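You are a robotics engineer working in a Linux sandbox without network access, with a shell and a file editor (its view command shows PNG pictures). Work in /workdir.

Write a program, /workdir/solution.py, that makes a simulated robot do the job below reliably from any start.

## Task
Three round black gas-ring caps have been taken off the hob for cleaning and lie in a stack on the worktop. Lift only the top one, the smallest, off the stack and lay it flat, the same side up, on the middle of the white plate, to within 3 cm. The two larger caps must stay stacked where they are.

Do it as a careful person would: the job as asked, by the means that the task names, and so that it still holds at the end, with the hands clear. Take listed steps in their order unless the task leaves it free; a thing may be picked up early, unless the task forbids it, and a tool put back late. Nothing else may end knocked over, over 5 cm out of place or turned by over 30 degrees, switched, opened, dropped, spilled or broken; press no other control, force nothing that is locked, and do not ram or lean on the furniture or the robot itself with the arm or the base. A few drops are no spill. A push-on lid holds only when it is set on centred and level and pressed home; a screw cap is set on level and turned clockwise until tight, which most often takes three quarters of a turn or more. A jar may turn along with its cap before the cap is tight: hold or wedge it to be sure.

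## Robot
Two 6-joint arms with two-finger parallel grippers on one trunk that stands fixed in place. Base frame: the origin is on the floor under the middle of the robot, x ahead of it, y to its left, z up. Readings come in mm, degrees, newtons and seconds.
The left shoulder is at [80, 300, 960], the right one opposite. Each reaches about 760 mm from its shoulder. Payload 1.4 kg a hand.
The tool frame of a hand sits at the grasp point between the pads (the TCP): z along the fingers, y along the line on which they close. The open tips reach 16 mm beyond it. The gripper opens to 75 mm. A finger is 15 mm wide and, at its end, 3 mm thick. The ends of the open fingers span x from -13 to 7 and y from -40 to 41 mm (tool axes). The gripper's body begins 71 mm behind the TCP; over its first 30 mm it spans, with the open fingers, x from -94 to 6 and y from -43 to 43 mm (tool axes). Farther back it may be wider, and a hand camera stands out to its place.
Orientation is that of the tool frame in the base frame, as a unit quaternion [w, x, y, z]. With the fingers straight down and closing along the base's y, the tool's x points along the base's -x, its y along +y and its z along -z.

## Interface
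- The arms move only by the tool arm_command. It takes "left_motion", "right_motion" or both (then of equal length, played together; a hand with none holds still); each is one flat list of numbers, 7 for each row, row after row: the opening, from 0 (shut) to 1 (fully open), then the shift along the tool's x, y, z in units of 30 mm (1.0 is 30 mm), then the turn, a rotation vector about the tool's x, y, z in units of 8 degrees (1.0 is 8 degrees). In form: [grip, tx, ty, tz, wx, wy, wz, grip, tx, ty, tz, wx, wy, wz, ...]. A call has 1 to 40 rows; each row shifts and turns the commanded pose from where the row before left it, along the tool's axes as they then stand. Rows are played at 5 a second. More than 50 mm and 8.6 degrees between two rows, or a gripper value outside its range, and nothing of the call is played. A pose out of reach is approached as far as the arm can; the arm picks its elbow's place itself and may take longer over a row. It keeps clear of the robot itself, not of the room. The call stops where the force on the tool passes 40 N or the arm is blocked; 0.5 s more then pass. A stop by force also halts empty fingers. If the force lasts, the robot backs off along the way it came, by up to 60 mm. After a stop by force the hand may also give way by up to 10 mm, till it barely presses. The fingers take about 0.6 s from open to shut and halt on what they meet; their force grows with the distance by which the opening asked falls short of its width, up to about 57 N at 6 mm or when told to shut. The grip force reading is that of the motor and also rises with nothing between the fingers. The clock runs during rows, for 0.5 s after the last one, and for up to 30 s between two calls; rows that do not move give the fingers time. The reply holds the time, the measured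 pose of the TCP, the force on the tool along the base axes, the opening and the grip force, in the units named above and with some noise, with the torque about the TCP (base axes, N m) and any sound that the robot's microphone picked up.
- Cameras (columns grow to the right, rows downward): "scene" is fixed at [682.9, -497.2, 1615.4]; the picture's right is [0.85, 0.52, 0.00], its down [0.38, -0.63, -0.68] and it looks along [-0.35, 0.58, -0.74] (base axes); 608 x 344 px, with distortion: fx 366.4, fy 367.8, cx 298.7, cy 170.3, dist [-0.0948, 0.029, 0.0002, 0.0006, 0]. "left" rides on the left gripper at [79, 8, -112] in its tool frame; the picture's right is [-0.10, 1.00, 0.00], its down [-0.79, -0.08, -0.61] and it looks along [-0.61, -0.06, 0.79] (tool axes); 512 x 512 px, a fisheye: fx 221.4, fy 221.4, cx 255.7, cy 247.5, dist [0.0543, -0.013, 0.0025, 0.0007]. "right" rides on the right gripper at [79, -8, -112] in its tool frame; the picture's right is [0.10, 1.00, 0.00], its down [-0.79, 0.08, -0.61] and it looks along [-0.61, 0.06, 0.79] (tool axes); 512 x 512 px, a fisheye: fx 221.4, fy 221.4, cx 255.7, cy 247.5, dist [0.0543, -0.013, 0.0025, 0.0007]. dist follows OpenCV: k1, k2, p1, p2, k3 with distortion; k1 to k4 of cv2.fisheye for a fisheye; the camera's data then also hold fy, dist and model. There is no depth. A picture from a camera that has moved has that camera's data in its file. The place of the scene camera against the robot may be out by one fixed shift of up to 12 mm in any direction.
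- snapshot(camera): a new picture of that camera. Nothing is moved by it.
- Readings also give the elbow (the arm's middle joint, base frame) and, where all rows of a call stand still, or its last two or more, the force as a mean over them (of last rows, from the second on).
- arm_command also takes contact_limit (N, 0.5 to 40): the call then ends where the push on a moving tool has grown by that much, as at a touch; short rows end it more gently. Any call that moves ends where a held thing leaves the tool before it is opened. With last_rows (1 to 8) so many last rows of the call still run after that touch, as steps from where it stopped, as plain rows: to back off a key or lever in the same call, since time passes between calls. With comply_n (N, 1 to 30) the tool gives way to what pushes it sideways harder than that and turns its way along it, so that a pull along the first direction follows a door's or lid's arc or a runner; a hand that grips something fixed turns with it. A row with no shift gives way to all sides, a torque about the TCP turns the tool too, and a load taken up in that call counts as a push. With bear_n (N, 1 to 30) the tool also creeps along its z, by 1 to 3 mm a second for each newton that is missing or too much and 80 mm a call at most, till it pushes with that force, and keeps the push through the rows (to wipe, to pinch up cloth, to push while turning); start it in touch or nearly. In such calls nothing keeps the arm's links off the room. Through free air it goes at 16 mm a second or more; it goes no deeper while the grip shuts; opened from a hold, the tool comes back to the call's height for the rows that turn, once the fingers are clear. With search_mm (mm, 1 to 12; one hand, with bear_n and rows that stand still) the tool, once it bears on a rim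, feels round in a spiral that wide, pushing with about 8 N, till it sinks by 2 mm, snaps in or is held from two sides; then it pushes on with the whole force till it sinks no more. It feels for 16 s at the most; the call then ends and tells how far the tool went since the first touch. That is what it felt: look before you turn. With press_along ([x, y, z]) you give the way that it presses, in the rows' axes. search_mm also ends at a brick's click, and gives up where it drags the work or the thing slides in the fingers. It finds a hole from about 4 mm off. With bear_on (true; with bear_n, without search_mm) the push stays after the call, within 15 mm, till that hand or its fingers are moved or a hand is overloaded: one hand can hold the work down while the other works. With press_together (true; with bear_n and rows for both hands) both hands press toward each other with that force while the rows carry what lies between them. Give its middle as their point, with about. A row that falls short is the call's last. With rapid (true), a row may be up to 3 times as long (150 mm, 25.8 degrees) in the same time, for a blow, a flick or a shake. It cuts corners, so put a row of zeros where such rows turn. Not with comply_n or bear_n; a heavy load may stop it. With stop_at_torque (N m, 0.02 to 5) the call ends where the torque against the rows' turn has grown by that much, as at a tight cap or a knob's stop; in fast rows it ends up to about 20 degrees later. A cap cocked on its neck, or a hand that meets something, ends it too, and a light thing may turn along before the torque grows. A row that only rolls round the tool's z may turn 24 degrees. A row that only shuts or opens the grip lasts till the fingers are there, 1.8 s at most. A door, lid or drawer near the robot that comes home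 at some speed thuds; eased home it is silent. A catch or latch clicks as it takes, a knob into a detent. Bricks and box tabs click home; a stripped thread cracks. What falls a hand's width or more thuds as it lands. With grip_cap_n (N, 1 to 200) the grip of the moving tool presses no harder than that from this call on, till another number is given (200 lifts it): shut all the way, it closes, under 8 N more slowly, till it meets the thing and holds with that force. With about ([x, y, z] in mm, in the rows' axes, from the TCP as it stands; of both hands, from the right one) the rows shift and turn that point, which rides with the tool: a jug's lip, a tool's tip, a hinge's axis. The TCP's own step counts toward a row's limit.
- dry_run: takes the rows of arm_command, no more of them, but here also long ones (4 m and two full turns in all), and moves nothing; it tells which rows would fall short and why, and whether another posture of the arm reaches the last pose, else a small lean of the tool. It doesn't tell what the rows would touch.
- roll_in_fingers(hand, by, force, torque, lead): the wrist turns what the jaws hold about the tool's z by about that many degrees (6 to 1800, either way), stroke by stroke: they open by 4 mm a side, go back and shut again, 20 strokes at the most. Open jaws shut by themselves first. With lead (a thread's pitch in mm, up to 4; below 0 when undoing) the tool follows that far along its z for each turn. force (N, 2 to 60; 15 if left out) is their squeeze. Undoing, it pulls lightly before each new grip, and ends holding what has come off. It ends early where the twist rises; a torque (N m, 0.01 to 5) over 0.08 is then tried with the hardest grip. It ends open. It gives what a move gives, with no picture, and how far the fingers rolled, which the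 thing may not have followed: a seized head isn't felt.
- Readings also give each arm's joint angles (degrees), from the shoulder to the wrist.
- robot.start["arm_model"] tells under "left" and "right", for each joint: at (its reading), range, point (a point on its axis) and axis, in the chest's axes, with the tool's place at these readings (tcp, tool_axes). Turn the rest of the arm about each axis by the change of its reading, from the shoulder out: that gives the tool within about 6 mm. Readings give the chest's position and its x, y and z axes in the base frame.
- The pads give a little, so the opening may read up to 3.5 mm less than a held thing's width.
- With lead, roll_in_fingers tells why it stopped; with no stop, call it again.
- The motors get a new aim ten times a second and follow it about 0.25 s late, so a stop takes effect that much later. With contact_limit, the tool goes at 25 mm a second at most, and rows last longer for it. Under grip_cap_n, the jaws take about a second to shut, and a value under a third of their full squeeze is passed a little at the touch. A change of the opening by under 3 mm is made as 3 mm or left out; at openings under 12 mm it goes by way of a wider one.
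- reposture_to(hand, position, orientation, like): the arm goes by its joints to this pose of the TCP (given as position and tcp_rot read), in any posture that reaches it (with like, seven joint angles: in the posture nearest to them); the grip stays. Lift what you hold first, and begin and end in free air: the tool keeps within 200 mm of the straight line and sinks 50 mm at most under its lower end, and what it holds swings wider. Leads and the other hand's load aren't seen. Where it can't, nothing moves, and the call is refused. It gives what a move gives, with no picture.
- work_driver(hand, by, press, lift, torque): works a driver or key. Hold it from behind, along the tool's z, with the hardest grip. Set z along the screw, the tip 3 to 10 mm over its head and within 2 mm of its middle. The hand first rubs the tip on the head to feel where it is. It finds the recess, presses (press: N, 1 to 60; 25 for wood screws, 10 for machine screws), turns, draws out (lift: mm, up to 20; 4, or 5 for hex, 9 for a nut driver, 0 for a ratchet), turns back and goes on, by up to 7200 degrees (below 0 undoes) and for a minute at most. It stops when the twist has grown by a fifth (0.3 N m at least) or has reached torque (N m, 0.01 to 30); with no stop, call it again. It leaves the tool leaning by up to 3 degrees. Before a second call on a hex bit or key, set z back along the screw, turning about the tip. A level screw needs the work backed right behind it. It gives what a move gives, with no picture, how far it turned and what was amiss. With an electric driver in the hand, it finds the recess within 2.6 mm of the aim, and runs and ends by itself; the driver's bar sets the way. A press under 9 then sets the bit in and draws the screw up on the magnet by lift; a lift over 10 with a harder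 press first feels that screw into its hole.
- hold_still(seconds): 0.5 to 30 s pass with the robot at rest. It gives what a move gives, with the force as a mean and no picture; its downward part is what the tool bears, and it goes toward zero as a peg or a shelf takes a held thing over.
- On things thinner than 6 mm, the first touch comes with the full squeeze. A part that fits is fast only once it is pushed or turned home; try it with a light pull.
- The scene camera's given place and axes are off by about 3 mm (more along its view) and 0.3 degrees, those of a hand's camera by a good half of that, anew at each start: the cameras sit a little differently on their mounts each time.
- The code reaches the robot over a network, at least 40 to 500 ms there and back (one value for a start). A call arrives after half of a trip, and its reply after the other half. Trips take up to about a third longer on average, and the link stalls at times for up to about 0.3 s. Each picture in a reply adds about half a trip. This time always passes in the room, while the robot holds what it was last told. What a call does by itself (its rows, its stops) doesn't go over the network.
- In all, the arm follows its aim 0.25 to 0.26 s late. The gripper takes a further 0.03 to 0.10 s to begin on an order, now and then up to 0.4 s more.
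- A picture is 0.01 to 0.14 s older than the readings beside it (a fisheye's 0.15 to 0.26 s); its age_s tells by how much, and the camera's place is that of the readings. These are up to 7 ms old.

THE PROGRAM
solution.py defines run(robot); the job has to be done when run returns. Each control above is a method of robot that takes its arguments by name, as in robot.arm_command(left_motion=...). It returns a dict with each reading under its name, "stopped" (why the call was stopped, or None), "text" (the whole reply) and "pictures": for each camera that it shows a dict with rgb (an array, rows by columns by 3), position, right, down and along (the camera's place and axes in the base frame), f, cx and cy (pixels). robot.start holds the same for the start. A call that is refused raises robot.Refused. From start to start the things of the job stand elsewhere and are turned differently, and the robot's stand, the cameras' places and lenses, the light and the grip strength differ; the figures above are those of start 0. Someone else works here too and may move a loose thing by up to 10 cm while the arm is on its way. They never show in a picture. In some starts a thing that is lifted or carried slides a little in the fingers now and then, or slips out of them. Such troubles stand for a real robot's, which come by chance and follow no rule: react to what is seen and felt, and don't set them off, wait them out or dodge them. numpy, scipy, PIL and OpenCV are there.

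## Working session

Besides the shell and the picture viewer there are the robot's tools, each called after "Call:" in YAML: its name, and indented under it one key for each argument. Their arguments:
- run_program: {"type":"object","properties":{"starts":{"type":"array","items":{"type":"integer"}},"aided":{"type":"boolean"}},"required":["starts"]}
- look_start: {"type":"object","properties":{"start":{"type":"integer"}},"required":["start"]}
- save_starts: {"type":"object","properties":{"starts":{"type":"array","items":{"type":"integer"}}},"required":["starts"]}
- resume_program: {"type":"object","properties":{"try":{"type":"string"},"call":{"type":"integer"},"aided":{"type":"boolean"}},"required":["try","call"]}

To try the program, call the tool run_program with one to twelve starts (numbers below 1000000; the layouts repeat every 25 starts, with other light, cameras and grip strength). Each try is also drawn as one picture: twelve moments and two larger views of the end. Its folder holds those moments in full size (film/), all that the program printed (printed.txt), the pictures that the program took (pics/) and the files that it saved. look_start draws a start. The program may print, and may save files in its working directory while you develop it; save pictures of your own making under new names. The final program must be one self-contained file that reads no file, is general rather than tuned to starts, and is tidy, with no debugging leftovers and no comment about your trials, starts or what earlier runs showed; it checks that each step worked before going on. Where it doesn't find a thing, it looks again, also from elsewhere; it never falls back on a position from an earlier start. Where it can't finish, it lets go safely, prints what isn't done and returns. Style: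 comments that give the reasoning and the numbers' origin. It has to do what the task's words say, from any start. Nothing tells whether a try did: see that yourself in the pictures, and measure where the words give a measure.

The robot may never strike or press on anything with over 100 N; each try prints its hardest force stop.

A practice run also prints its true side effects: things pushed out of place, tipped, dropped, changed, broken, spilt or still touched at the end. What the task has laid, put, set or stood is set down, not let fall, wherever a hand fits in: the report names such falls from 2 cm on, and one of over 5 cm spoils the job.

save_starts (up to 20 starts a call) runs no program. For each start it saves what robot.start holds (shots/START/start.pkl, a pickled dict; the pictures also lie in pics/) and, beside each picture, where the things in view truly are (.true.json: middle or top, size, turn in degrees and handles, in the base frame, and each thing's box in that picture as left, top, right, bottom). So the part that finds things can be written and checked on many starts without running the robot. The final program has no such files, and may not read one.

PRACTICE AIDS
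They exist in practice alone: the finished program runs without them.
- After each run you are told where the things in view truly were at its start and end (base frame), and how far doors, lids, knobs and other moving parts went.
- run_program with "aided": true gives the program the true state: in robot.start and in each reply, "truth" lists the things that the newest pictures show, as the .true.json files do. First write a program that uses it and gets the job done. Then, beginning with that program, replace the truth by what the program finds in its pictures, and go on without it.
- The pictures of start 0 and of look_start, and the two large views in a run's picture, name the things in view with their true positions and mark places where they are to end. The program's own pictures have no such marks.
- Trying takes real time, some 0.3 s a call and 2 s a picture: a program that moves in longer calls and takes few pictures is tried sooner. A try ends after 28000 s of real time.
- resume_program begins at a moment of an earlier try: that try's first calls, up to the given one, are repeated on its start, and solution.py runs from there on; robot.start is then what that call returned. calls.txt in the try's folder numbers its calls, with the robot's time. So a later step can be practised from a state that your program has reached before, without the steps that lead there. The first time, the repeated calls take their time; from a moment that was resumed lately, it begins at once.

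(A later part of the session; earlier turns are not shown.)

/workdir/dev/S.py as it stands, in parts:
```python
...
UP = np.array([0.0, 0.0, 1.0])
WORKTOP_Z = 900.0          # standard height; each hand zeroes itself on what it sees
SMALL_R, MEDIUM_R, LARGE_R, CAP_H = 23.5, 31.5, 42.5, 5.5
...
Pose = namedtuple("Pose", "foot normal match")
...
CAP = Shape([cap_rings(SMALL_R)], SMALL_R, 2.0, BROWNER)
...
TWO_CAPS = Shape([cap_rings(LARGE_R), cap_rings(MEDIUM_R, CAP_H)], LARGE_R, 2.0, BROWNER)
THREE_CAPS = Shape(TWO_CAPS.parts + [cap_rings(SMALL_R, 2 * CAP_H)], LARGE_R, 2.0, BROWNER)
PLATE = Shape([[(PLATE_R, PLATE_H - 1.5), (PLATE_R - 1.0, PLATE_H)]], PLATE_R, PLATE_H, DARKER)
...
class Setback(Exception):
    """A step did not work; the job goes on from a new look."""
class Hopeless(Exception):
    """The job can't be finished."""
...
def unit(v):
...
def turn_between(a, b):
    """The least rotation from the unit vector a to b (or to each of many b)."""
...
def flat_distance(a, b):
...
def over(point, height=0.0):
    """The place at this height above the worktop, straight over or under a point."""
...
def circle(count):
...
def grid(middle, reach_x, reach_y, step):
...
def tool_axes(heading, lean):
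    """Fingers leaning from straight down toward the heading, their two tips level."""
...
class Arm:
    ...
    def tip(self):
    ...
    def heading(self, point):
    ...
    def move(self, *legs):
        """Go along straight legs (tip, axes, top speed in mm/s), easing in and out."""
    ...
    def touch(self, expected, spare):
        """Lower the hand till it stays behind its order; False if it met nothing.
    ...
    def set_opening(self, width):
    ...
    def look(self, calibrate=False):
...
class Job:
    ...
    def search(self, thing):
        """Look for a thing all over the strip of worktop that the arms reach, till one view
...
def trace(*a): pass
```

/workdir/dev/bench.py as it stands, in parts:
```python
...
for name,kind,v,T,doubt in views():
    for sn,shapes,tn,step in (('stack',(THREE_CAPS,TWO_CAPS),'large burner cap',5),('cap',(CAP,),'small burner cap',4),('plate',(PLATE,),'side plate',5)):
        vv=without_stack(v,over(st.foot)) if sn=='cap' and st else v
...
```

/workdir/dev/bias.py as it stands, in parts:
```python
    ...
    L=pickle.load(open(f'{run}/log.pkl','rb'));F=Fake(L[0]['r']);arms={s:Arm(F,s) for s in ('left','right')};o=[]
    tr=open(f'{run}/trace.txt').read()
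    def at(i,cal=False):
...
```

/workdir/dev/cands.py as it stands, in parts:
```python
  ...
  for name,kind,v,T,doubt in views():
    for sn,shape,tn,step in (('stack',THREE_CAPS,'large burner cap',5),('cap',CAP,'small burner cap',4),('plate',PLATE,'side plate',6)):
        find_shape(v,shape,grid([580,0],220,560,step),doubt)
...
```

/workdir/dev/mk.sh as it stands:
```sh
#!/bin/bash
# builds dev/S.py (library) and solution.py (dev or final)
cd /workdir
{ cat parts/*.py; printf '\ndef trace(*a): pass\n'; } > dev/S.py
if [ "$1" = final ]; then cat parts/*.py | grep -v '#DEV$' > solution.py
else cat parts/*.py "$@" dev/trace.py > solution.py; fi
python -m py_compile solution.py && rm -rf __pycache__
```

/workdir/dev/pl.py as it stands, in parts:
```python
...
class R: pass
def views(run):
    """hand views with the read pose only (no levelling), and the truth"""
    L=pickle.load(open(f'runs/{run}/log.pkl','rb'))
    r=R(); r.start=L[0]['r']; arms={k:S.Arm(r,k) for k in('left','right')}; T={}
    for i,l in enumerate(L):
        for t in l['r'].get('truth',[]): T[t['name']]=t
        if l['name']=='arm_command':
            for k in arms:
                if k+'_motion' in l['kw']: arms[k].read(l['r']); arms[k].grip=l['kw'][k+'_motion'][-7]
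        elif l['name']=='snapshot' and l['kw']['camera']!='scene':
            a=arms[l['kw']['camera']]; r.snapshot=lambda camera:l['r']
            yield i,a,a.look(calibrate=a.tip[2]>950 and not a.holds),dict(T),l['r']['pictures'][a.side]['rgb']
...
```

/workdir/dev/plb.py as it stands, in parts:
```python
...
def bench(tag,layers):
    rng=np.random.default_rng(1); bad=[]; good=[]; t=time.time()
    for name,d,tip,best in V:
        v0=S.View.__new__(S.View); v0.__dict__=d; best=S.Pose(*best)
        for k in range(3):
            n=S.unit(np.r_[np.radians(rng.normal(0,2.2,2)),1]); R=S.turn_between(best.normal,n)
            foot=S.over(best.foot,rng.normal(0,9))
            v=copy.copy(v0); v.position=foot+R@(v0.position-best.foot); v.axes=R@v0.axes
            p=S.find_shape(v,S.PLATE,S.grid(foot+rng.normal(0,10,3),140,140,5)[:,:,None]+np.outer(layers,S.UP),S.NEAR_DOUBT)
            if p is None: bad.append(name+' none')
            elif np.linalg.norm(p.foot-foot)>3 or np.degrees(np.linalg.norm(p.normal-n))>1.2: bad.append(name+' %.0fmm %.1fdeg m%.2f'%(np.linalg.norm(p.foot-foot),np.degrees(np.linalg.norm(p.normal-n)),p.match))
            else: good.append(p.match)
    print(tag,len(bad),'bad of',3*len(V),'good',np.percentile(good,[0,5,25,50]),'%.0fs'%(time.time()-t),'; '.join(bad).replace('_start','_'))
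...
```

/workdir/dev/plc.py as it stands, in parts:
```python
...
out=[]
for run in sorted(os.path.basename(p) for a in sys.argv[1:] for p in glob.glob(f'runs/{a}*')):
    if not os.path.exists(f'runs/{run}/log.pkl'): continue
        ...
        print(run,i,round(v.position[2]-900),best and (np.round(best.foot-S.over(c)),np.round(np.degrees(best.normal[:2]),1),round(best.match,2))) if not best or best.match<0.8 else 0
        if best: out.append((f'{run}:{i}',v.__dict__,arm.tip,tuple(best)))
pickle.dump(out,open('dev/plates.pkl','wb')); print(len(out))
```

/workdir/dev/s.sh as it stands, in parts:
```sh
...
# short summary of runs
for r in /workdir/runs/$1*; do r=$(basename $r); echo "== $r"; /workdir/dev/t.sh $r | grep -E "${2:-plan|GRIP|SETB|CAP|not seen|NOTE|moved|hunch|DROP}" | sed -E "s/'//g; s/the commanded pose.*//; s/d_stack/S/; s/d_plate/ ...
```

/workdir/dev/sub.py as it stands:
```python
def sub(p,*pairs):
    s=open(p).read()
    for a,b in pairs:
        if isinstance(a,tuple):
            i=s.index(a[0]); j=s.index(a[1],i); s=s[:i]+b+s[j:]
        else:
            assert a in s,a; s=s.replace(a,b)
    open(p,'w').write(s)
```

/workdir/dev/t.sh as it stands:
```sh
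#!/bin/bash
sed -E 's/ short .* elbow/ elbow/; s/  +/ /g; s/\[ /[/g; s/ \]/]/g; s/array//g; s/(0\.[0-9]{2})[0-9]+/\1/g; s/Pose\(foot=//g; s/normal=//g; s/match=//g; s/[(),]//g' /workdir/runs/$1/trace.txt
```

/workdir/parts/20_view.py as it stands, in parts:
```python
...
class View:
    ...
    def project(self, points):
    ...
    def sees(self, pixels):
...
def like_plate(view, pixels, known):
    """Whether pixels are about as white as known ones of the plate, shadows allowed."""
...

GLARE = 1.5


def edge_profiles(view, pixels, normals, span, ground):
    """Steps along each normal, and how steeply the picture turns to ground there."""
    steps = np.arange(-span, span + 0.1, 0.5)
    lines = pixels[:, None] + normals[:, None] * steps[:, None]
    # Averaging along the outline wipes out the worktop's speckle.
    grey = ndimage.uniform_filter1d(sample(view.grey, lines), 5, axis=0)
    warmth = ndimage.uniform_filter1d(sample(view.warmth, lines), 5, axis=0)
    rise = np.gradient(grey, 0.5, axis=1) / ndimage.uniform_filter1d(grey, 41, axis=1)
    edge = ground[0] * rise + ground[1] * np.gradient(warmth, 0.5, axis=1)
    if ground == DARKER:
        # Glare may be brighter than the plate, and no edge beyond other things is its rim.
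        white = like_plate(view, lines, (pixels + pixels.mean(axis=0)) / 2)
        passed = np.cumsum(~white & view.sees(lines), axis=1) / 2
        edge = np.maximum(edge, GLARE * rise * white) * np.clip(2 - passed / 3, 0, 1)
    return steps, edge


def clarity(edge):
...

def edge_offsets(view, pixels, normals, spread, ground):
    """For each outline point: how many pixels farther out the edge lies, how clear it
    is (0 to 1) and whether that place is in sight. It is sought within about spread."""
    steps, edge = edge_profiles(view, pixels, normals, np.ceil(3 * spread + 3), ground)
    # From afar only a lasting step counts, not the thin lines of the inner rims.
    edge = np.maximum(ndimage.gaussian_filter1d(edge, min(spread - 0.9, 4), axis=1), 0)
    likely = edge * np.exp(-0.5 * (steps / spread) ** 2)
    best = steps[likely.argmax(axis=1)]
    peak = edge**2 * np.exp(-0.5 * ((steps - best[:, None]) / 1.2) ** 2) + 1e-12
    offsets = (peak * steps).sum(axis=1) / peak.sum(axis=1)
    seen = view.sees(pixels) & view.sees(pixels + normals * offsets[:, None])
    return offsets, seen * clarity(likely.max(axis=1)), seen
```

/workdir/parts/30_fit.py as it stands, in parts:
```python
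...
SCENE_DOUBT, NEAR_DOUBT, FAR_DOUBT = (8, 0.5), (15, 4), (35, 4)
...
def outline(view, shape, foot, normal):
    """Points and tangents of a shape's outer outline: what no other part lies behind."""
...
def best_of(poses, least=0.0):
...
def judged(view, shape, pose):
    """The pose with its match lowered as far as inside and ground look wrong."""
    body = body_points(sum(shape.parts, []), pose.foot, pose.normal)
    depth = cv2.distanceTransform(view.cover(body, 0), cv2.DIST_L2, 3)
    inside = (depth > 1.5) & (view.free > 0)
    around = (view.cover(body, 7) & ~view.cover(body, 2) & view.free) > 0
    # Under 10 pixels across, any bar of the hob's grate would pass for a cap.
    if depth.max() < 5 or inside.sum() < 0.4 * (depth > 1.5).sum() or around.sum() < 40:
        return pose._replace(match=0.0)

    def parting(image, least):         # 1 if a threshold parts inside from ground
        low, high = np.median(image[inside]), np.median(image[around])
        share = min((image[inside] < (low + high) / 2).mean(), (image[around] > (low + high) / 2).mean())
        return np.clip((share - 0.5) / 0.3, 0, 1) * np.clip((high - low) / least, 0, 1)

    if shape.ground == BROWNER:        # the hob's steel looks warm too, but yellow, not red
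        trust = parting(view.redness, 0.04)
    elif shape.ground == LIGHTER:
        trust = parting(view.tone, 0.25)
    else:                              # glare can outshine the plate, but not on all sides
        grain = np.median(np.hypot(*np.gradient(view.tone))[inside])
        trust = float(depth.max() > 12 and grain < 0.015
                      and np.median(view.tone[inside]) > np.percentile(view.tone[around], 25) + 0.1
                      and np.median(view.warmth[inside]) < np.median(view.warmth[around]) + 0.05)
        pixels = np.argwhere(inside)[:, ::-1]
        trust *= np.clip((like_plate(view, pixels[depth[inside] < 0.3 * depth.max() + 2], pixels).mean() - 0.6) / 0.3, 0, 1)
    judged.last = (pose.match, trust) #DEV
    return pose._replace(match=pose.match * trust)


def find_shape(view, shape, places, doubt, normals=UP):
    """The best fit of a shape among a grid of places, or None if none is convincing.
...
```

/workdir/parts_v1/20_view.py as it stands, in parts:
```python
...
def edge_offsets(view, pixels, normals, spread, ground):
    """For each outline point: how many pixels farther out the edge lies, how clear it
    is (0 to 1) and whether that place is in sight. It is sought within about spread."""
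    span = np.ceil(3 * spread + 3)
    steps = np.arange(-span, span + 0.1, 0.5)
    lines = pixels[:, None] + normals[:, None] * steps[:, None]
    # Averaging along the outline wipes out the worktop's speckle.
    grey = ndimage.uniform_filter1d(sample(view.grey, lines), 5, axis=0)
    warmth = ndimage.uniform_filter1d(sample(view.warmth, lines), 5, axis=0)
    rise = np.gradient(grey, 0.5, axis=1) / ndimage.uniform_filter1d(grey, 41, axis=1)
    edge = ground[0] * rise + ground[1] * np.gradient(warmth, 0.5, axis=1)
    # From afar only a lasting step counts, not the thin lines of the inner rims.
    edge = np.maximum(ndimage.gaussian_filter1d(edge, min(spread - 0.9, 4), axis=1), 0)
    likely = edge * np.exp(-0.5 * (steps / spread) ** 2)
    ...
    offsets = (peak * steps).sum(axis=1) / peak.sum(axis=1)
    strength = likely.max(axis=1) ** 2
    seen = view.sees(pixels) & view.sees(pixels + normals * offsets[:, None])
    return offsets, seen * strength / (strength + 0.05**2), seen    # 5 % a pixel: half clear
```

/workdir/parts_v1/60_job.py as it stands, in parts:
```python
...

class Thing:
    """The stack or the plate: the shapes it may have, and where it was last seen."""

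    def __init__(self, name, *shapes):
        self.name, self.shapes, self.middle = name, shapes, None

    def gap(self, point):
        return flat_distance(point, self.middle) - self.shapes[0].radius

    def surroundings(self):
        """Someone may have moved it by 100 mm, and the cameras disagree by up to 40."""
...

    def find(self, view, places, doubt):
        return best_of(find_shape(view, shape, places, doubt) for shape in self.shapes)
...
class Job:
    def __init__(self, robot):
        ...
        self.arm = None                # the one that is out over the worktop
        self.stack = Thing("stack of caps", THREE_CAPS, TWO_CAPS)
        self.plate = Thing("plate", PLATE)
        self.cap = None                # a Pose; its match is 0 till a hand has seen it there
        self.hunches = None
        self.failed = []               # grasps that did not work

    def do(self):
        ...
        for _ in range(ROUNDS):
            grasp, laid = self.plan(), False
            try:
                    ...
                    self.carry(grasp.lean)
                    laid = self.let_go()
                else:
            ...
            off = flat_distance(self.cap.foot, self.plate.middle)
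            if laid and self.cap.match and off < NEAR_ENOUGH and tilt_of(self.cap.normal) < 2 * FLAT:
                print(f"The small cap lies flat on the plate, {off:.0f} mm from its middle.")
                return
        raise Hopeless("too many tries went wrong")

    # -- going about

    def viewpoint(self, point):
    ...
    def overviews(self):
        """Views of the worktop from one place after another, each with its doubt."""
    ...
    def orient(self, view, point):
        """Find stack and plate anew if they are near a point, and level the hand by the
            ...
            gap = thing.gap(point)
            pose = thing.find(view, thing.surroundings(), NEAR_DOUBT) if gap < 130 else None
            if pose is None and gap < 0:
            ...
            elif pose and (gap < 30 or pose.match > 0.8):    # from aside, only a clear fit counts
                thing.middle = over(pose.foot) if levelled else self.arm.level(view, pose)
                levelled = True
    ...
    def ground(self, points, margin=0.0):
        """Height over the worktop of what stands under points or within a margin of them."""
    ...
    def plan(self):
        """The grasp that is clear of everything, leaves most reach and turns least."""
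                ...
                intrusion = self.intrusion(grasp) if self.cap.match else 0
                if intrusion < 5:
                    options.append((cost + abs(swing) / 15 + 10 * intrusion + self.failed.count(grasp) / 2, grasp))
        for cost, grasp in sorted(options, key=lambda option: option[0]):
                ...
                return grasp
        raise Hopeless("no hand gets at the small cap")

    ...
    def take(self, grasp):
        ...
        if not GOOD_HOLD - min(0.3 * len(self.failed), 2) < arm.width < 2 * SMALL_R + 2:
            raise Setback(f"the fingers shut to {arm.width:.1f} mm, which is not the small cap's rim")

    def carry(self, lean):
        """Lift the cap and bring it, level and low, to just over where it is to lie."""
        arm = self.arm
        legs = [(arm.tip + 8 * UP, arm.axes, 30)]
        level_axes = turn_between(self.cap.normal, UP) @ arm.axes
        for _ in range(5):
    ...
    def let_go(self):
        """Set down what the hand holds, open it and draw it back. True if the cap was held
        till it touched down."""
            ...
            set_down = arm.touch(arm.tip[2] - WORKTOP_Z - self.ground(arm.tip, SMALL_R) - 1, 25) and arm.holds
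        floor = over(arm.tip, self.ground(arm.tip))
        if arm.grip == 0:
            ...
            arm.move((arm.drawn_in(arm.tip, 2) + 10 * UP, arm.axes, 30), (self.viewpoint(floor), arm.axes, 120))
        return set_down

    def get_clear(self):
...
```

```bash
cd /workdir && cp parts_v1/30_fit.py parts/30_fit.py && python - <<'E'
import sys; sys.path.insert(0,'dev')
from sub import sub
sub('parts/20_view.py',("GLARE = 1.5\n\n\n",""),("GLARE * rise","1.5 * rise"),
(("def edge_profiles(", "    steps = np.arange(-span"), '''def edge_offsets(view, pixels, normals, spread, ground):
    """For each outline point: how many pixels farther out the edge lies, how clear it
    is (0 to 1) and whether that place is in sight. It is sought within about spread."""
    span = np.ceil(3 * spread + 3)
'''),
(("    return steps, edge\n", "    # From afar only"), ""),
("    seen = view.sees(pixels) & view.sees(pixels + normals * offsets[:, None])\n    return offsets, seen * clarity(likely.max(axis=1)), seen",
 "    strength = likely.max(axis=1) ** 2\n    seen = view.sees(pixels) & view.sees(pixels + normals * offsets[:, None])\n    return offsets, seen * strength / (strength + 0.05**2), seen    # 5 % a pixel: half clear"),
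)
sub('parts/30_fit.py',
("    judged.last =", '''        pixels = np.argwhere(inside)[:, ::-1]
        brim = like_plate(view, pixels[depth[inside] <= np.median(depth[inside])], pixels)
        trust *= np.clip((brim.mean() - 0.6) / 0.3, 0, 1)
    judged.last ='''))
E
dev/mk.sh; sed -n '/^def like_plate/,$p' parts/20_view.py; (timeout 570 python dev/bench.py runs/00[4-6]* | grep plate | cut -c1-250) & 
cat > dev/stb.py <<'E'
import sys,glob,os,copy,time; sys.path.insert(0,'dev')
from pl import *
V=[]
find=lambda v,places: S.best_of(S.find_shape(v,sh,places,S.NEAR_DOUBT) for sh in (S.THREE_CAPS,S.TWO_CAPS))
for run in sorted(os.path.basename(p) for a in sys.argv[1:] for p in glob.glob(f'runs/{a}*')):
    if not os.path.exists(f'runs/{run}/log.pkl'): continue
    n=0
    for i,arm,v,T,rgb in views(run):
        c=np.array(T['large burner cap']['centre'])
        if S.flat_distance(arm.tip,c)>110 or arm.tip[2]<960 or n>2: continue
        best=S.best_of(find(v,S.grid(c,30,30,5)+dz*S.UP) for dz in(-12,0,12))
        if best and best.match>0.65: V.append((f'{run}:{i}',v,best)); n+=1
        else: print(run,i,best and best.match)
for layers in ([0],[-14,-7,0,7,14]):
    rng=np.random.default_rng(1); bad=[]; good=[]; t=time.time()
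    for name,v0,best in V:
        for k in range(3):
            n=S.unit(np.r_[np.radians(rng.normal(0,2.8,2)),1]); R=S.turn_between(best.normal,n)
            foot=S.over(best.foot,rng.normal(0,10))
            v=copy.copy(v0); v.position=foot+R@(v0.position-best.foot); v.axes=R@v0.axes
            p=find(v,S.grid(foot+rng.normal(0,10,3),140,140,5)[:,:,None]+np.outer(layers,S.UP))
            if p is None: bad.append(name+' none')
            elif np.linalg.norm(p.foot-foot)>5 or np.degrees(np.linalg.norm(p.normal-n))>2: bad.append(name+' %.0fmm %.1fdeg m%.2f'%(np.linalg.norm(p.foot-foot),np.degrees(np.linalg.norm(p.normal-n)),p.match))
            else: good.append(p.match)
    print(layers,len(bad),'bad of',3*len(V),'good',np.percentile(good,[0,5,25,50]),'%.0fs'%(time.time()-t),'; '.join(bad).replace('_start','_'))
E
timeout 570 python dev/stb.py 008 009 010 012; wait
```

```text
def like_plate(view, pixels, known):
    """Whether pixels are about as white as known ones of the plate, shadows allowed."""
    tone, redness = (sample(image, pixels) - np.median(sample(image, known)) for image in (view.tone, view.redness))
    return (tone > -0.5) & (redness < 0.04)


def edge_offsets(view, pixels, normals, spread, ground):
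    """For each outline point: how many pixels farther out the edge lies, how clear it
    is (0 to 1) and whether that place is in sight. It is sought within about spread."""
    span = np.ceil(3 * spread + 3)
    steps = np.arange(-span, span + 0.1, 0.5)
    lines = pixels[:, None] + normals[:, None] * steps[:, None]
    # Averaging along the outline wipes out the worktop's speckle.
    grey = ndimage.uniform_filter1d(sample(view.grey, lines), 5, axis=0)
    warmth = ndimage.uniform_filter1d(sample(view.warmth, lines), 5, axis=0)
    rise = np.gradient(grey, 0.5, axis=1) / ndimage.uniform_filter1d(grey, 41, axis=1)
    edge = ground[0] * rise + ground[1] * np.gradient(warmth, 0.5, axis=1)
    if ground == DARKER:
        # Glare may be brighter than the plate, and no edge beyond other things is its rim.
        white = like_plate(view, lines, (pixels + pixels.mean(axis=0)) / 2)
        passed = np.cumsum(~white & view.sees(lines), axis=1) / 2
        edge = np.maximum(edge, 1.5 * rise * white) * np.clip(2 - passed / 3, 0, 1)
    # From afar only a lasting step counts, not the thin lines of the inner rims.
    edge = np.maximum(ndimage.gaussian_filter1d(edge, min(spread - 0.9, 4), axis=1), 0)
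    likely = edge * np.exp(-0.5 * (steps / spread) ** 2)
    best = steps[likely.argmax(axis=1)]
    peak = edge**2 * np.exp(-0.5 * ((steps - best[:, None]) / 1.2) ** 2) + 1e-12
    offsets = (peak * steps).sum(axis=1) / peak.sum(axis=1)
    strength = likely.max(axis=1) ** 2
    seen = view.sees(pixels) & view.sees(pixels + normals * offsets[:, None])
    return offsets, seen * strength / (strength + 0.05**2), seen    # 5 % a pixel: half clear


[0] 0 bad of 69 good [0.8  0.86 0.89 0.91] 24s 
[-14, -7, 0, 7, 14] 0 bad of 69 good [0.8  0.86 0.89 0.91] 45s Traceback (most recent call last):
  File "/workdir/dev/bench.py", line 5, in <module>
    for name,kind,v,T,doubt in views():
                               ~~~~~^^
  File "/workdir/dev/cands.py", line 31, in views
    if l['name']=='arm_command':
       ~^^^^^^^^
KeyError: 'name'
```

```bash
cd /workdir && sed -n 1,45p dev/cands.py; cat > dev/bench2.py <<'E'
import sys; sys.path.insert(0,'dev')
from cands import *
import S_v1 as O, S
R={}
for name,kind,v,T,doubt in views():
  for tag,M in (('old',O),('new',S)):
    p=M.find_shape(v,M.PLATE,grid([550,0],170,560,5),doubt)
    k='none' if p is None else 'true' if flat_distance(p.foot,T['side plate'])<50 else 'false'
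    R.setdefault((kind,k,tag),[]).append((round(float(p.match),2) if p else 0,name.replace('_start','_')))
for k in sorted(R):
    x=sorted(R[k],reverse=k[1]=='false'); print(*k,len(x),*['%s=%s'%(n,m) for m,n in x[:7]])
E
ls -d runs/007*; timeout 570 python dev/bench2.py runs/007*
```

```text
# collects candidate fits (true / false) from saved shots and logged runs
import sys; sys.path.insert(0,'dev')
import pickle,json,time,glob
import S
from S import *
_i=View.__init__
def _j(s,p): _i(s,p); s.rgb=p['rgb']
View.__init__=_j
class Fake:
    def __init__(s,st): s.start=st; s.r=st
    def snapshot(s,camera): return s.r
def truth(s):
    T={}
    for k in (s%25,s%25+25):
      for c in ('left','right','scene'):
        for t in json.load(open(f'shots/{k}/pics/000_{c}.true.json'))['things']: T[t['name']]=np.array(t['centre'])
    return T
def views():
    for s in range(60):
        st=pickle.load(open(f'shots/{s}/start.pkl','rb'));T=truth(s)
        arms=[Arm(Fake(st),side) for side in ('left','right')]
        v=View(st['pictures']['scene'])
        for a in arms: v=a.hide_in(v)
        yield f's{s}','scene',v,T,SCENE_DOUBT
        if s<0:
            for a in arms: yield f's{s}{a.side[0]}','start',a.look(),T,NEAR_DOUBT
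    for run in sys.argv[1:]:
        L=pickle.load(open(f'{run}/log.pkl','rb'));F=Fake(L[0]['r']);arms={s:Arm(F,s) for s in ('left','right')};T=truth(int(run.split('start')[1]));last=None
        for i,l in enumerate(L):
            for t in l['r'].get('truth',[]): T[t['name']]=np.array(t['centre'])
            if l['name']=='arm_command':
                for a in arms.values(): a.read(l['r'])
            if l['name']=='snapshot' and l['kw']['camera']!='scene':
                a=arms[l['kw']['camera']];F.r=l['r']
                if a.tip[2]>965 and (last is None or np.linalg.norm(a.tip-last)>25):
                    last=a.tip; yield f'{run[5:]}:{i}','hand',a.look(),dict(T),FAR_DOUBT if a.tip[2]>1030 else NEAR_DOUBT
if __name__=='__main__':
  out=[]
  for name,kind,v,T,doubt in views():
    for sn,shape,tn,step in (('stack',THREE_CAPS,'large burner cap',5),('cap',CAP,'small burner cap',4),('plate',PLATE,'side plate',6)):
        find_shape(v,shape,grid([580,0],220,560,step),doubt)
        done=[]
        for p,ok,l in find_shape.last:
            if p.match<.5 or any(flat_distance(p.foot,q)<5 for q in done): continue
            done.append(p.foot)ls: cannot access 'runs/007*': No such file or directory
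Traceback (most recent call last):
  File "/workdir/dev/bench2.py", line 5, in <module>
    for name,kind,v,T,doubt in views():
                               ~~~~~^^
  File "/workdir/dev/cands.py", line 28, in views
    L=pickle.load(open(f'{run}/log.pkl','rb'));F=Fake(L[0]['r']);arms={s:Arm(F,s) for s in ('left','right')};T=truth(int(run.split('start')[1]));last=None
                  ~~~~^^^^^^^^^^^^^^^^^^^^^^^
FileNotFoundError: [Errno 2] No such file or directory: 'runs/007*/log.pkl'
```

```bash
cd /workdir && timeout 570 python dev/bench2.py runs/008* runs/009* runs/010* runs/012*
```

```text
hand false new 1 010_0:23=0.67
hand false old 3 010_0:23=0.73 009_19:4=0.68 012_18:10=0.55
hand none new 12 008_4:12=0 008_4:16=0 008_4:5=0 008_4:7=0 009_19:13=0 009_5:12=0 009_5:43=0
hand none old 12 008_4:12=0 008_4:16=0 008_4:5=0 008_4:7=0 009_19:13=0 009_5:12=0 009_5:43=0
hand true new 37 012_16:5=0.55 012_18:33=0.65 009_3:5=0.78 012_3:23=0.81 012_18:10=0.82 012_3:5=0.83 009_19:4=0.84
hand true old 35 012_3:23=0.52 009_5:9=0.59 010_5:5=0.59 012_16:24=0.6 012_18:29=0.61 012_18:33=0.65 012_16:5=0.67
scene none new 1 s54=0
scene none old 1 s54=0
scene true new 59 s59=0.69 s9=0.69 s4=0.7 s34=0.71 s52=0.72 s29=0.75 s43=0.75
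scene true old 59 s29=0.52 s4=0.54 s59=0.58 s19=0.6 s9=0.62 s34=0.64 s52=0.66
```

```bash
cd /workdir && cat > dev/x.py <<'E'
import sys; sys.path.insert(0,'dev')
from pl import *
for i,arm,v,T,rgb in views('010_start0'):
    if i==23:
        p=S.find_shape(v,S.PLATE,S.grid([550,0],170,560,5),S.NEAR_DOUBT); print(p,T['side plate']['centre'],arm.tip)
        im=rgb[...,::-1].copy()
        for q in v.project(S.outline(v,S.PLATE,p.foot,p.normal)[0]): cv2.circle(im,tuple(q.round().astype(int).tolist()),0,(0,0,255),-1)
        cv2.imwrite('dev/v.png',im[::-1,::-1])
E
python dev/x.py
```

```text
Pose(foot=array([441.78,  -5.17, 907.45]), normal=array([ 0.13, -0.02,  0.99]), match=np.float64(0.6660178008426213)) [472.0, -56.0, 910.0] [415.59 207.12 971.94]
```

View /workdir/dev/v.png

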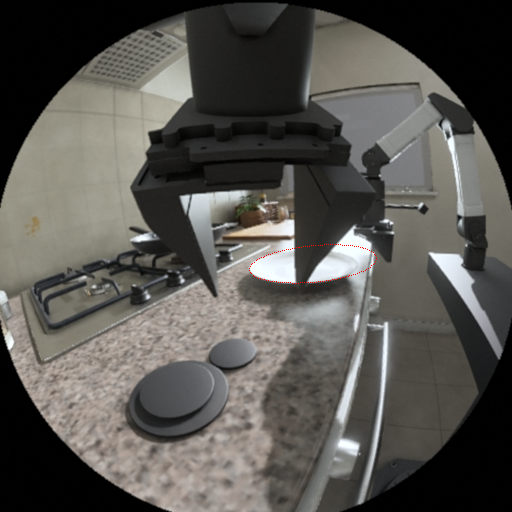

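```bash
cd /workdir && python - <<'E'
import sys; sys.path.insert(0,'dev')
from sub import sub
sub('parts/60_job.py',
(("class Thing:", "    def gap("), '''class Thing:
    """The stack or the plate: its shapes, the match above which a close look at it can
    be relied on, and where it was last seen."""

    def __init__(self, name, shapes, sure):
        self.name, self.shapes, self.sure, self.middle = name, shapes, sure, None

'''),
(("    def surroundings(", "    def find("), '''    def surroundings(self, heights=(0,)):
        """Someone may have moved it by 100 mm, and the cameras disagree by up to 40."""
        return grid(self.middle, 140, 140, 5)[:, :, None] + np.outer(heights, UP)

'''),
('Thing("stack of caps", THREE_CAPS, TWO_CAPS)', 'Thing("stack of caps", (THREE_CAPS, TWO_CAPS), 0.5)'),
('Thing("plate", PLATE)', 'Thing("plate", (PLATE,), 0.65)'),
("        self.failed = []               # grasps that did not work\n", """        self.laid = False              # whether it was held till it touched down
        self.failed = []               # grasps that did not work since the last good hold
"""),
("grasp, laid = self.plan(), False", "grasp = self.plan()"),
("laid = self.let_go()", "self.let_go()"),
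("            if laid and self.cap.match", "            if self.laid and self.cap.match"),
("""from its middle.")
                return
""", """from its middle.")
                return self.check_stack()
"""),
("    # -- going about\n", '''    def check_stack(self):
        places = grid(self.stack.middle, 40, 40, 5)
        if not any(find_shape(view, TWO_CAPS, places, doubt) for view, doubt in self.overviews()):
            print("Not sure: the two larger caps can't be seen stacked where they were.")

    # -- going about
'''),
(("            pose = thing.find(view, thing.surroundings(), NEAR", "                thing.middle = over(pose.foot) if"), '''            # From close by, the hand's doubtful height changes the look of things a lot.
            pose = thing.find(view, thing.surroundings(range(-14, 15, 7)), NEAR_DOUBT) if gap < 130 else None
            pose = best_of([pose], thing.sure if gap < 30 else 0.8)    # from aside it must be clear
            if pose is None and gap < 0:
                trace("not seen", thing.name, gap, find_shape.last) #DEV
                missing.append(thing)
            elif pose:
'''),
("""                if intrusion < 5:
""","""                if intrusion < 5 and cost < 100:
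"""),
("""        raise Hopeless("no hand gets at the small cap")""", """        if self.cap.match:             # it may have been misjudged: look from another side
            self.cap = Pose(self.cap.foot, UP, 0)
            self.failed.append(self.plan())
            return self.failed[-1]
        raise Hopeless("no hand can bring the small cap there")"""),
("self.failed.count(grasp) / 2", "self.failed.count(grasp)"),
("""which is not the small cap's rim")
""", """which is not the small cap's rim")
        self.failed.clear()
"""),
("""        legs = [(arm.tip + 8 * UP, arm.axes, 30)]
""", """        # A cap on the worktop may lie partly under the plate's brim; it comes out sideways.
        gap = self.plate.gap(self.cap.foot)
        aside = max(SMALL_R + 4 - gap, 0) * (gap > 0) * unit(over(self.cap.foot) - self.plate.middle)
        legs = [(arm.tip + aside + 8 * UP, arm.axes, 30)]
"""),
(('        """Set down what the hand holds', "        floor = over("), '''        """Set down what the hand holds, open it and draw it back."""
        arm = self.arm
        if arm.grip == 0:
            drop = arm.tip[2] - WORKTOP_Z - self.ground(arm.tip, SMALL_R) - 1
            self.laid = arm.holds and arm.touch(drop, 25) and arm.holds
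'''),
("        return set_down\n", ""),
)
E
cat > dev/drop.py <<'E'


_carry = Job.carry
def _carry_and_drop(self, lean):
    if not hasattr(self, "drops"):
        self.drops = list(DROPS); self.rng = np.random.default_rng(int(1000 * abs(self.stack.middle[0])) + SEED)
    if not self.drops:
        return _carry(self, lean)
    arm = self.arm; kind, lo, hi, h = self.drops.pop(0); d = self.rng.uniform(lo, hi)
    way = unit(self.plate.middle - self.stack.middle)
    gap = self.plate.gap(self.cap.foot)
    aside = max(SMALL_R + 4 - gap, 0) * (gap > 0) * unit(over(self.cap.foot) - self.plate.middle)
    legs = [(arm.tip + aside + 8 * UP, arm.axes, 30), (over(arm.tip + aside, h), turn_between(self.cap.normal, UP) @ arm.axes, 70)]
    for k in range(2 if kind == "P" else 1):
        spot = self.stack.middle + d * way if kind == "S" else self.plate.middle - d * way
        arm.move(*legs, (over(spot, h), tool_axes(arm.heading(spot), lean), 120)); legs = []
        if k == 0 and kind == "P": self.orient(arm.look(), arm.tip)
    trace("DROP", kind, d, h, arm.width)
    arm.set_opening(60); arm.set_opening(0)
    raise Setback("test drop")
Job.carry = _carry_and_drop
E
echo 'DROPS=[("S",15,35,30),("S",38,62,35),("P",100,120,36)]; SEED=0; ROUNDS=20' > dev/cfg.py; dev/mk.sh dev/drop.py dev/cfg.py
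```

```text
(no output)
```

Call:
run_program:
  starts: [1,10,13]
  aided: true

```text
start 1: the program ran to its end; ended at 200 s after 119 calls; force stops 0; side effects: none; picture: runs/013_start1/film.png
truly, at the start (base frame, mm): small burner cap middle [470.0, -125.0, 914.0], turned -90.0 degrees; side plate middle [480.0, -420.0, 910.0], turned 97.0 degrees; oven temperature dial middle [337.0, -185.0, 806.0], turned to 0.0 degrees (shut 0.0, open 260.0); oven mode dial middle [337.0, 155.0, 806.0], turned to 0.0 degrees (shut 0.0, open 270.0); large burner cap middle [470.0, -125.0, 903.0], turned -90.0 degrees; medium burner cap middle [470.0, -125.0, 908.0], turned -90.0 degrees; whisk middle [645.0, 490.0, 927.0], turned 86.0 degrees; front right knob middle [677.0, -135.0, 916.0], turned to 0.0 degrees (shut 0.0, open 160.0); front left knob middle [677.0, 105.0, 916.0], turned to 0.0 degrees (shut 0.0, open 160.0); top kitchen unit drawer middle [597.0, -592.0, 778.0], slid to 0.0 (shut 0.0, open 475.0); back right knob middle [677.0, -55.0, 916.0], turned to 0.0 degrees (shut 0.0, open 160.0)
truly, at the end (base frame, mm): small burner cap middle [477.0, -418.0, 909.0], turned -99.0 degrees; side plate middle [480.0, -420.0, 910.0], turned 97.0 degrees; oven mode dial middle [337.0, 155.0, 806.0], turned to 0.0 degrees (shut 0.0, open 270.0); medium burner cap middle [470.0, -124.0, 908.0], turned -89.0 degrees; large burner cap middle [470.0, -125.0, 903.0], turned -90.0 degrees; oven temperature dial middle [337.0, -185.0, 806.0], turned to 0.0 degrees (shut 0.0, open 260.0); whisk middle [645.0, 490.0, 927.0], turned 86.0 degrees; front right knob middle [677.0, -135.0, 916.0], turned to 0.0 degrees (shut 0.0, open 160.0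); front left knob middle [677.0, 105.0, 916.0], turned to 0.0 degrees (shut 0.0, open 160.0); back right knob middle [677.0, -55.0, 916.0], turned to 0.0 degrees (shut 0.0, open 160.0)
truly, parts that move: oven temperature dial turns from 0 (shut) to 260 (open) degrees: 0 at the start, 0 to 0 on the way, 0 at the end; oven mode dial turns from 0 (shut) to 270 (open) degrees: 0 at the start, 0 to 0 on the way, 0 at the end; front right knob turns from 0 (shut) to 160 (open) degrees: 0 at the start, 0 to 0 on the way, 0 at the end; front left knob turns from 0 (shut) to 160 (open) degrees: 0 at the start, 0 to 0 on the way, 0 at the end; top kitchen unit drawer slides from 0 (shut) to 475 (open) mm: 0 at the start, 0 to 0 on the way, 0 at the end; back right knob turns from 0 (shut) to 160 (open) degrees: 0 at the start, 0 to 0 on the way, 0 at the end; back left knob turns from 0 (shut) to 160 (open) degrees: 0 at the start, 0 to 0 on the way, 0 at the end; oven door turns from 0 (shut) to 88 (open) degrees: -0 at the start, -0 to -0 on the way, -0 at the end
Looking again: test drop
Looking again: stopped in row 9 (right hand): the held thing left the tool; the commanded pose is now the measured one
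Looking again: test drop
Looking again: stopped in row 7 (right hand): the held thing left the tool; the commanded pose is now the measured one
Looking again: stopped in row 10 (right hand): the held thing left the tool; the commanded pose is now the measured one
The small cap lies flat on the plate, 6 mm from its middle.

start 10: the program ran to its end; ended at 231 s after 96 calls; force stops 0; side effects: none; picture: runs/013_start10/film.png
truly, at the start (base frame, mm): small burner cap middle [520.0, 68.0, 914.0], turned -90.0 degrees; side plate middle [511.0, -134.0, 910.0], turned 30.0 degrees; oven temperature dial middle [387.0, -235.0, 806.0], turned to 0.0 degrees (shut 0.0, open 260.0); oven mode dial middle [387.0, 105.0, 806.0], turned to 0.0 degrees (shut 0.0, open 270.0); large burner cap middle [520.0, 68.0, 903.0], turned -90.0 degrees; medium burner cap middle [520.0, 68.0, 908.0], turned -90.0 degrees; whisk middle [695.0, 440.0, 927.0], turned 86.0 degrees; front right knob middle [727.0, -185.0, 916.0], turned to 0.0 degrees (shut 0.0, open 160.0); oven door middle [416.0, -65.0, 520.0], turned to -0.0 degrees (shut 0.0, open 88.0)
truly, at the end (base frame, mm): small burner cap middle [469.0, -20.0, 903.0], turned -82.0 degrees; side plate middle [511.0, -134.0, 910.0], turned 30.0 degrees; oven mode dial middle [387.0, 105.0, 806.0], turned to 0.0 degrees (shut 0.0, open 270.0); oven temperature dial middle [387.0, -235.0, 806.0], turned to 0.0 degrees (shut 0.0, open 260.0); medium burner cap middle [521.0, 71.0, 908.0], turned -91.0 degrees; large burner cap middle [520.0, 69.0, 903.0], turned -90.0 degrees; front right knob middle [727.0, -185.0, 916.0], turned to 0.0 degrees (shut 0.0, open 160.0); whisk middle [695.0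, 440.0, 927.0], turned 86.0 degrees; back right knob middle [727.0, -105.0, 916.0], turned to 0.0 degrees (shut 0.0, open 160.0)
truly, parts that move: oven temperature dial turns from 0 (shut) to 260 (open) degrees: 0 at the start, 0 to 0 on the way, 0 at the end; oven mode dial turns from 0 (shut) to 270 (open) degrees: 0 at the start, 0 to 0 on the way, 0 at the end; front right knob turns from 0 (shut) to 160 (open) degrees: 0 at the start, 0 to 0 on the way, 0 at the end; oven door turns from 0 (shut) to 88 (open) degrees: -0 at the start, -0 to -0 on the way, -0 at the end; back left knob turns from 0 (shut) to 160 (open) degrees: 0 at the start, 0 to 0 on the way, 0 at the end; front left knob turns from 0 (shut) to 160 (open) degrees: 0 at the start, 0 to 0 on the way, 0 at the end; back right knob turns from 0 (shut) to 160 (open) degrees: 0 at the start, 0 to 0 on the way, 0 at the end
Looking again: test drop
Looking again: test drop
Looking again: the fingers shut to 0.0 mm, which is not the small cap's rim
Not done: the small cap has not been laid on the middle of the plate (too many tries went wrong).

start 13: the program ran to its end; ended at 263 s after 120 calls; force stops 0; side effects: none; picture: runs/013_start13/film.png
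truly, at the start (base frame, mm): small burner cap middle [520.0, 237.0, 914.0], turned -90.0 degrees; side plate middle [562.0, -33.0, 910.0], turned 58.0 degrees; oven mode dial middle [387.0, 205.0, 806.0], turned to 0.0 degrees (shut 0.0, open 270.0); oven temperature dial middle [387.0, -135.0, 806.0], turned to 0.0 degrees (shut 0.0, open 260.0); large burner cap middle [520.0, 237.0, 903.0], turned -90.0 degrees; medium burner cap middle [520.0, 237.0, 908.0], turned -90.0 degrees; top kitchen unit drawer middle [647.0, -542.0, 778.0], slid to 0.0 (shut 0.0, open 475.0); whisk middle [695.0, 540.0, 927.0], turned 86.0 degrees; front left knob middle [727.0, 155.0, 916.0], turned to 0.0 degrees (shut 0.0, open 160.0)
truly, at the end (base frame, mm): small burner cap middle [562.0, -32.0, 909.0], turned -178.0 degrees; side plate middle [562.0, -33.0, 910.0], turned 57.0 degrees; oven temperature dial middle [387.0, -135.0, 806.0], turned to 0.0 degrees (shut 0.0, open 260.0); medium burner cap middle [520.0, 237.0, 908.0], turned -90.0 degrees; large burner cap middle [520.0, 237.0, 903.0], turned -90.0 degrees; oven mode dial middle [387.0, 205.0, 806.0], turned to 0.0 degrees (shut 0.0, open 270.0); whisk middle [695.0, 540.0, 927.0], turned 86.0 degrees; front left knob middle [727.0, 155.0, 916.0], turned to 0.0 degrees (shut 0.0, open 160.0); top kitchen unit drawer middle [647.0, -542.0, 778.0], slid to 0.0 (shut 0.0, open 475.0); back left knob middle [727.0, 75.0, 916.0], turned to 0.0 degrees (shut 0.0, open 160.0)
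truly, parts that move: oven mode dial turns from 0 (shut) to 270 (open) degrees: 0 at the start, 0 to 0 on the way, 0 at the end; oven temperature dial turns from 0 (shut) to 260 (open) degrees: 0 at the start, 0 to 0 on the way, 0 at the end; top kitchen unit drawer slides from 0 (shut) to 475 (open) mm: 0 at the start, 0 to 0 on the way, 0 at the end; front left knob turns from 0 (shut) to 160 (open) degrees: 0 at the start, 0 to 0 on the way, 0 at the end; back left knob turns from 0 (shut) to 160 (open) degrees: 0 at the start, 0 to 0 on the way, 0 at the end; back right knob turns from 0 (shut) to 160 (open) degrees: 0 at the start, 0 to 0 on the way, 0 at the end; front right knob turns from 0 (shut) to 160 (open) degrees: 0 at the start, 0 to 0 on the way, 0 at the end; oven door turns from 0 (shut) to 88 (open) degrees: -0 at the start, -0 to -0 on the way, -0 at the end
Looking again: test drop
Looking again: the fingers shut to 0.0 mm, which is not the small cap's rim
Looking again: test drop
Looking again: test drop
The small cap lies flat on the plate, 2 mm from its middle.
```

```bash
cd /workdir && cat > dev/s.py <<'E'
import sys,re,glob
# compact summary: s.py RUNPREFIX [regex]
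pat=sys.argv[2] if len(sys.argv)>2 else 'plan|GRIP|SETB|CAP|not seen|NOTE|moved|hunch|DROP'
for r in sorted(glob.glob(f'/workdir/runs/{sys.argv[1]}*' if not sys.argv[1].endswith('$') else f'/workdir/runs/{sys.argv[1][:-1]}')):
    print('==',r.split('/')[-1]); out=''
    for l in open(r+'/trace.txt'):
        if not re.search(pat,l): continue
        l=re.sub(r"array|Pose\(foot=|normal=|match=|[(),']|; the commanded pose.*|which is not.*|stopped in | hand\): the held thing| intr 0.00|tilt 0.0 ",'',l.strip())
        l=l.replace('d_stack','S').replace('d_plate','P').replace('plan left','L').replace('plan right','R').replace('CAP ','')
        l=re.sub(r'\[[^\]]* [^\]]*\]',lambda m:','.join(str(round(float(x))) if abs(float(x))>1 or 'hunch' not in l else x for x in m.group(0)[1:-1].split()),l)
        l=re.sub(r' r \d+\.\d+ \d+\.\d+','',l); l=re.sub(r'cost (\d+)\.\d+',r'c\1',l); l=re.sub(' +',' ',l)
        if re.match(r'\[\d+\] [LR] ',l): out+=' >'+l.split('] ',1)[1]
        else: out+='\n'+re.sub(r'^\[(\d+)\]',r'\1',l)
    print(out.strip())
E
python dev/s.py 013
```

```text
== 013_start1
>R 0 25 c6
5 S 0,0,11 P -1,300,11 m 0.67 TRUE 0,0,11 -10,295,11 0 >R 0 25 c0
16 GRIP height 1.19 off 0,0,1 width 45.50
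17 DROP S 18.80 30 45.50
19 SETBACK test drop
22 S -1,-23,11 P -4,275,11 m 0.60 TRUE -2,-21,11 -12,274,11 0 >R 0 32 c0
33 GRIP height -1.08 off 0,-1,-1 width 45.50
34 SETBACK row 9 right left the tool
38 S -14,-54,3 P -17,246,3 tilt 8.9 m 0.83 TRUE -16,-52,3 -26,243,3 9 >R 20 25 c1
51 GRIP height 1.27 off 1,2,1 width 44.80
54 DROP P 115.83 36 44.00
56 SETBACK test drop
59 S 2,-170,0 P -11,130,0 m 0.89 TRUE 6,-165,0 -4,130,0 0 >R -20 43 c3
71 GRIP height 1.04 off 3,3,1 width 44.80
72 SETBACK row 7 right left the tool
75 S 7,-164,0 P -10,134,0 m 0.90 TRUE 1,-162,0 -9,133,0 0 >R 0 25 c0
78 S 3,-165,0 P -15,133,0 m 0.91 TRUE 1,-162,0 -9,133,0 0 >R 0 25 c0
89 GRIP height 2.33 off -1,0,2 width 45.10
90 SETBACK row 10 right left the tool
94 S -6,-157,0 P -23,141,0 m 0.89 TRUE -6,-154,0 -16,141,0 0 >R 0 32 c0
109 GRIP height 1.35 off 1,1,1 width 45.10
117 S 8,-296,6 P -5,3,6 m 0.94 TRUE 7,-293,6 -3,2,6 0
== 013_start10
>R 0 48 c8
5 S 0,0,11 P 8,216,11 m 0.79 TRUE 0,0,11 9,202,11 0 >R 0 48 c2
18 GRIP height 0.74 off 1,1,0 width 45.30
19 DROP S 19.13 30 45.30
21 SETBACK test drop
24 S -2,-24,11 P 7,191,11 m 0.64 TRUE -2,-22,11 7,180,11 0 >R 0 43 c1
35 GRIP height -1.71 off -1,0,-1 width 45.60
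36 DROP S 47.40 35 45.60
38 SETBACK test drop
41 None TRUE -1,-44,6 8,158,6 18
42 hunch 593,-160,923 -0.31,0.1,0.95 0.7043271112477694 >R 0 48 c2 intr 0.06
44 None TRUE -1,-44,6 8,158,6 18 >R 0 38 c1
46 S -1,-42,7 P 8,165,7 tilt 18.3 m 0.58 TRUE -1,-44,6 8,158,6 18 >R 0 38 c4
57 GRIP height 0.72 off 2,-1,-2 width 0.00
57 SETBACK the fingers shut to 0.0 mm 
60 S -52,-89,0 P -44,118,0 m 0.68 TRUE -51,-89,0 -42,114,0 0 >R 40 25 c2
62 S -7,-22,11 P 7,185,11 m 0.58 TRUE -51,-89,0 -42,114,0 0 >R 0 48 c2
65 S -53,-90,0 P -46,117,0 m 0.90 TRUE -51,-89,0 -42,114,0 0 >R 60 25 c4
67 None TRUE -51,-89,0 -42,114,0 0
68 hunch 466,-16,919 -0.2,0.46,0.87 0.8255526421327903 >R 0 32 c0 intr 16.36
70 S -61,-96,0 P -43,115,0 m 0.77 TRUE -51,-89,0 -42,114,0 0 >R 60 25 c4
72 None TRUE -51,-89,0 -42,114,0 0
73 hunch 466,-16,920 -0.21,0.5,0.84 0.8289393053349438 >R 0 32 c0 intr 15.90
75 S -52,-90,0 P -44,114,0 m 0.72 TRUE -51,-89,0 -42,114,0 0 >R 60 25 c4
77 None TRUE -51,-89,0 -42,114,0 0
78 hunch 466,-16,919 -0.2,0.46,0.87 0.8488004999069236 >R 0 32 c0 intr 15.75
80 S -54,-92,0 P -45,114,0 m 0.80 TRUE -51,-89,0 -42,114,0 0 >R 60 25 c4
82 None TRUE -51,-89,0 -42,114,0 0
83 hunch 466,-16,920 -0.21,0.48,0.85 0.8262016848351257 >R 0 32 c0 intr 15.49
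85 S -52,-92,0 P -45,114,0 m 0.77 TRUE -51,-89,0 -42,114,0 0 >R 60 25 c4
87 None TRUE -51,-89,0 -42,114,0 0
88 hunch 466,-16,920 -0.21,0.48,0.85 0.8264658081656375 >R 0 32 c0 intr 15.46
90 S -50,-91,0 P -46,113,0 m 0.85 TRUE -51,-89,0 -42,114,0 0 >R 60 25 c4
92 None TRUE -51,-89,0 -42,114,0 0
93 hunch 466,-16,920 -0.21,0.48,0.85 0.8279017314460386 >R 0 32 c0 intr 15.38
95 S -52,-93,0 P -47,113,0 m 0.81 TRUE -51,-89,0 -42,114,0 0
== 013_start13
>L 0 43 c8
5 S 0,0,11 P -29,275,11 m 0.80 TRUE 0,0,11 -42,270,11 0 >L 0 48 c2
16 GRIP height 0.94 off 3,-1,1 width 45.20
17 DROP S 21.84 30 45.20
19 SETBACK test drop
22 S -5,-20,11 P -43,260,11 m 0.61 TRUE -1,-20,11 -43,250,11 0 >L 0 43 c2
35 GRIP height -3.09 off 1,1,-2 width 0.00
35 SETBACK the fingers shut to 0.0 mm 
38 S 5,-46,-2 P -25,231,-2 tilt 19.4 m 0.90 TRUE -7,-42,6 -49,228,6 18 >L -80 48 c33 intr 2.60
41 S -5,-46,7 P -42,229,7 tilt 16.2 m 0.71 TRUE -7,-42,6 -49,228,6 18 >L -20 43 c3
44 S -6,-41,8 P -39,233,8 tilt 18.7 m 0.65 TRUE -7,-42,6 -49,228,6 18 >L -20 48 c3
55 GRIP height 0.84 off 1,0,0 width 45.60
56 DROP S 40.53 35 45.60
58 SETBACK test drop
61 S 4,-45,9 P -24,230,9 tilt 15.8 m 0.87 TRUE 5,-44,6 -37,226,6 17 >L 0 48 c2
72 GRIP height 0.65 off -1,-2,0 width 45.20
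75 DROP P 107.03 36 45.20
77 SETBACK test drop
80 S 31,-158,8 P -10,112,8 tilt 31.2 m 0.81 TRUE 37,-155,11 -5,115,11 31 >L 80 48 c49 intr 4.20
82 S 31,-161,15 P -16,111,15 tilt 34.2 m 0.67 TRUE 37,-155,11 -5,115,11 31 >L 20 43 c5 intr 0.05
84 S 32,-157,11 P -17,114,11 tilt 30.4 m 0.74 TRUE 37,-155,11 -5,115,11 31 >L 80 48 c11 intr 0.35
86 S 40,-158,15 P -12,113,15 tilt 31.8 m 0.73 TRUE 37,-155,11 -5,115,11 31 >L 0 43 c3
88 S 31,-158,12 P -18,116,12 tilt 29.3 m 0.75 TRUE 37,-155,11 -5,115,11 31 >L 80 48 c7
90 S 29,-162,23 P -24,108,23 tilt 34.5 m 0.69 TRUE 37,-155,11 -5,115,11 31 >L 20 48 c3
92 S 45,-158,7 P -8,112,7 tilt 32.6 m 0.70 TRUE 37,-155,11 -5,115,11 31 >L 80 48 c46 intr 3.86
94 S 35,-161,14 P -16,111,14 tilt 33.5 m 0.68 TRUE 37,-155,11 -5,115,11 31 >L 60 48 c7 intr 0.10
108 GRIP height 2.67 off -1,-1,2 width 45.20
118 S 42,-272,6 P -1,2,6 m 0.98 TRUE 42,-269,6 0,1,6 0
```

```bash
cd /workdir && dev/t.sh 013_start13 | awk -F'[][]' '$2>=22 && $2<=35' | grep -E "align|touch|top|GRIP"; dev/t.sh 013_start10 | awk -F'[][]' '$2>=41 && $2<=57' | grep -E "align|touch|top|GRIP|follow"; cat dev/crop.py; python dev/crop.py 2 013_start13:22,31,38,41 013_start10:41,44,46,53,62,67
```

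```text
[22] top [-5.09 -19.96 11.] 0.61 0.19
[26] align 32 [0.68 3.21 -0.8] beside 3.28 roll 0.61
[28] align 14 [1.58 3.24 1.68] beside 3.47 roll 0.27
[30] align 7 [1.73 4.02 -0.65] beside 4.28 roll 0.01
[32] align 7 [-0.29 0.4 -1.78] beside 0.33 roll 0.15
[34] touch 4.22 6.72 z 912.27 907.91
[35] GRIP height -3.09 off [0.54 0.62 -1.83] width 0.00
[41] top [-14.57 -0.12 11.] 0.36 0.30
[46] top [-1.11 -41.97 7.46] 0.53 0.31
[50] align 32 [2.2 -0.46 3.27] beside 0.85 roll 0.00
[52] align 14 [2.37 -0.52 0.98] beside 1.57 roll 0.11
[54] align 7 [0.86 -0.75 0.73] beside 0.91 roll 0.05
[56] touch 6.73 9.23 z 908.49 908.18
[57] GRIP height 0.72 off [2. -0.57 -1.55] width 0.00
import pickle,cv2,numpy as np,sys
# usage: crop.py zoom run:idx,idx ...
z=float(sys.argv[1]);rows=[]
for a in sys.argv[2:]:
    r,ii=a.split(':');L=pickle.load(open(f'runs/{r}/log.pkl','rb'));row=[]
    for i in map(int,ii.split(',')):
        im=list(L[i]['r']['pictures'].values())[0]['rgb'][...,::-1]
        if im.shape[1]==512:
            w,h=int(220/z),int(150/z);im=im[215-h:215+h,256-w:256+w][::-1,::-1]
        im=cv2.resize((255*(im/255.)**0.7).astype(np.uint8),(440,300),interpolation=cv2.INTER_CUBIC)
        cv2.putText(im,f'{r}:{i}',(3,14),0,.5,(0,255,255),1);row.append(im)
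    rows.append(np.hstack(row))
W=max(r.shape[1] for r in rows)
cv2.imwrite('dev/v.png',np.vstack([np.pad(r,((0,0),(0,W-r.shape[1]),(0,0))) for r in rows]))Traceback (most recent call last):
  File "/workdir/dev/crop.py", line 7, in <module>
    im=list(L[i]['r']['pictures'].values())[0]['rgb'][...,::-1]
       ~~~~~~~~~~~~~~~~~~~~~~~~~~~~~~~~~~~~^^^
IndexError: list index out of range
```

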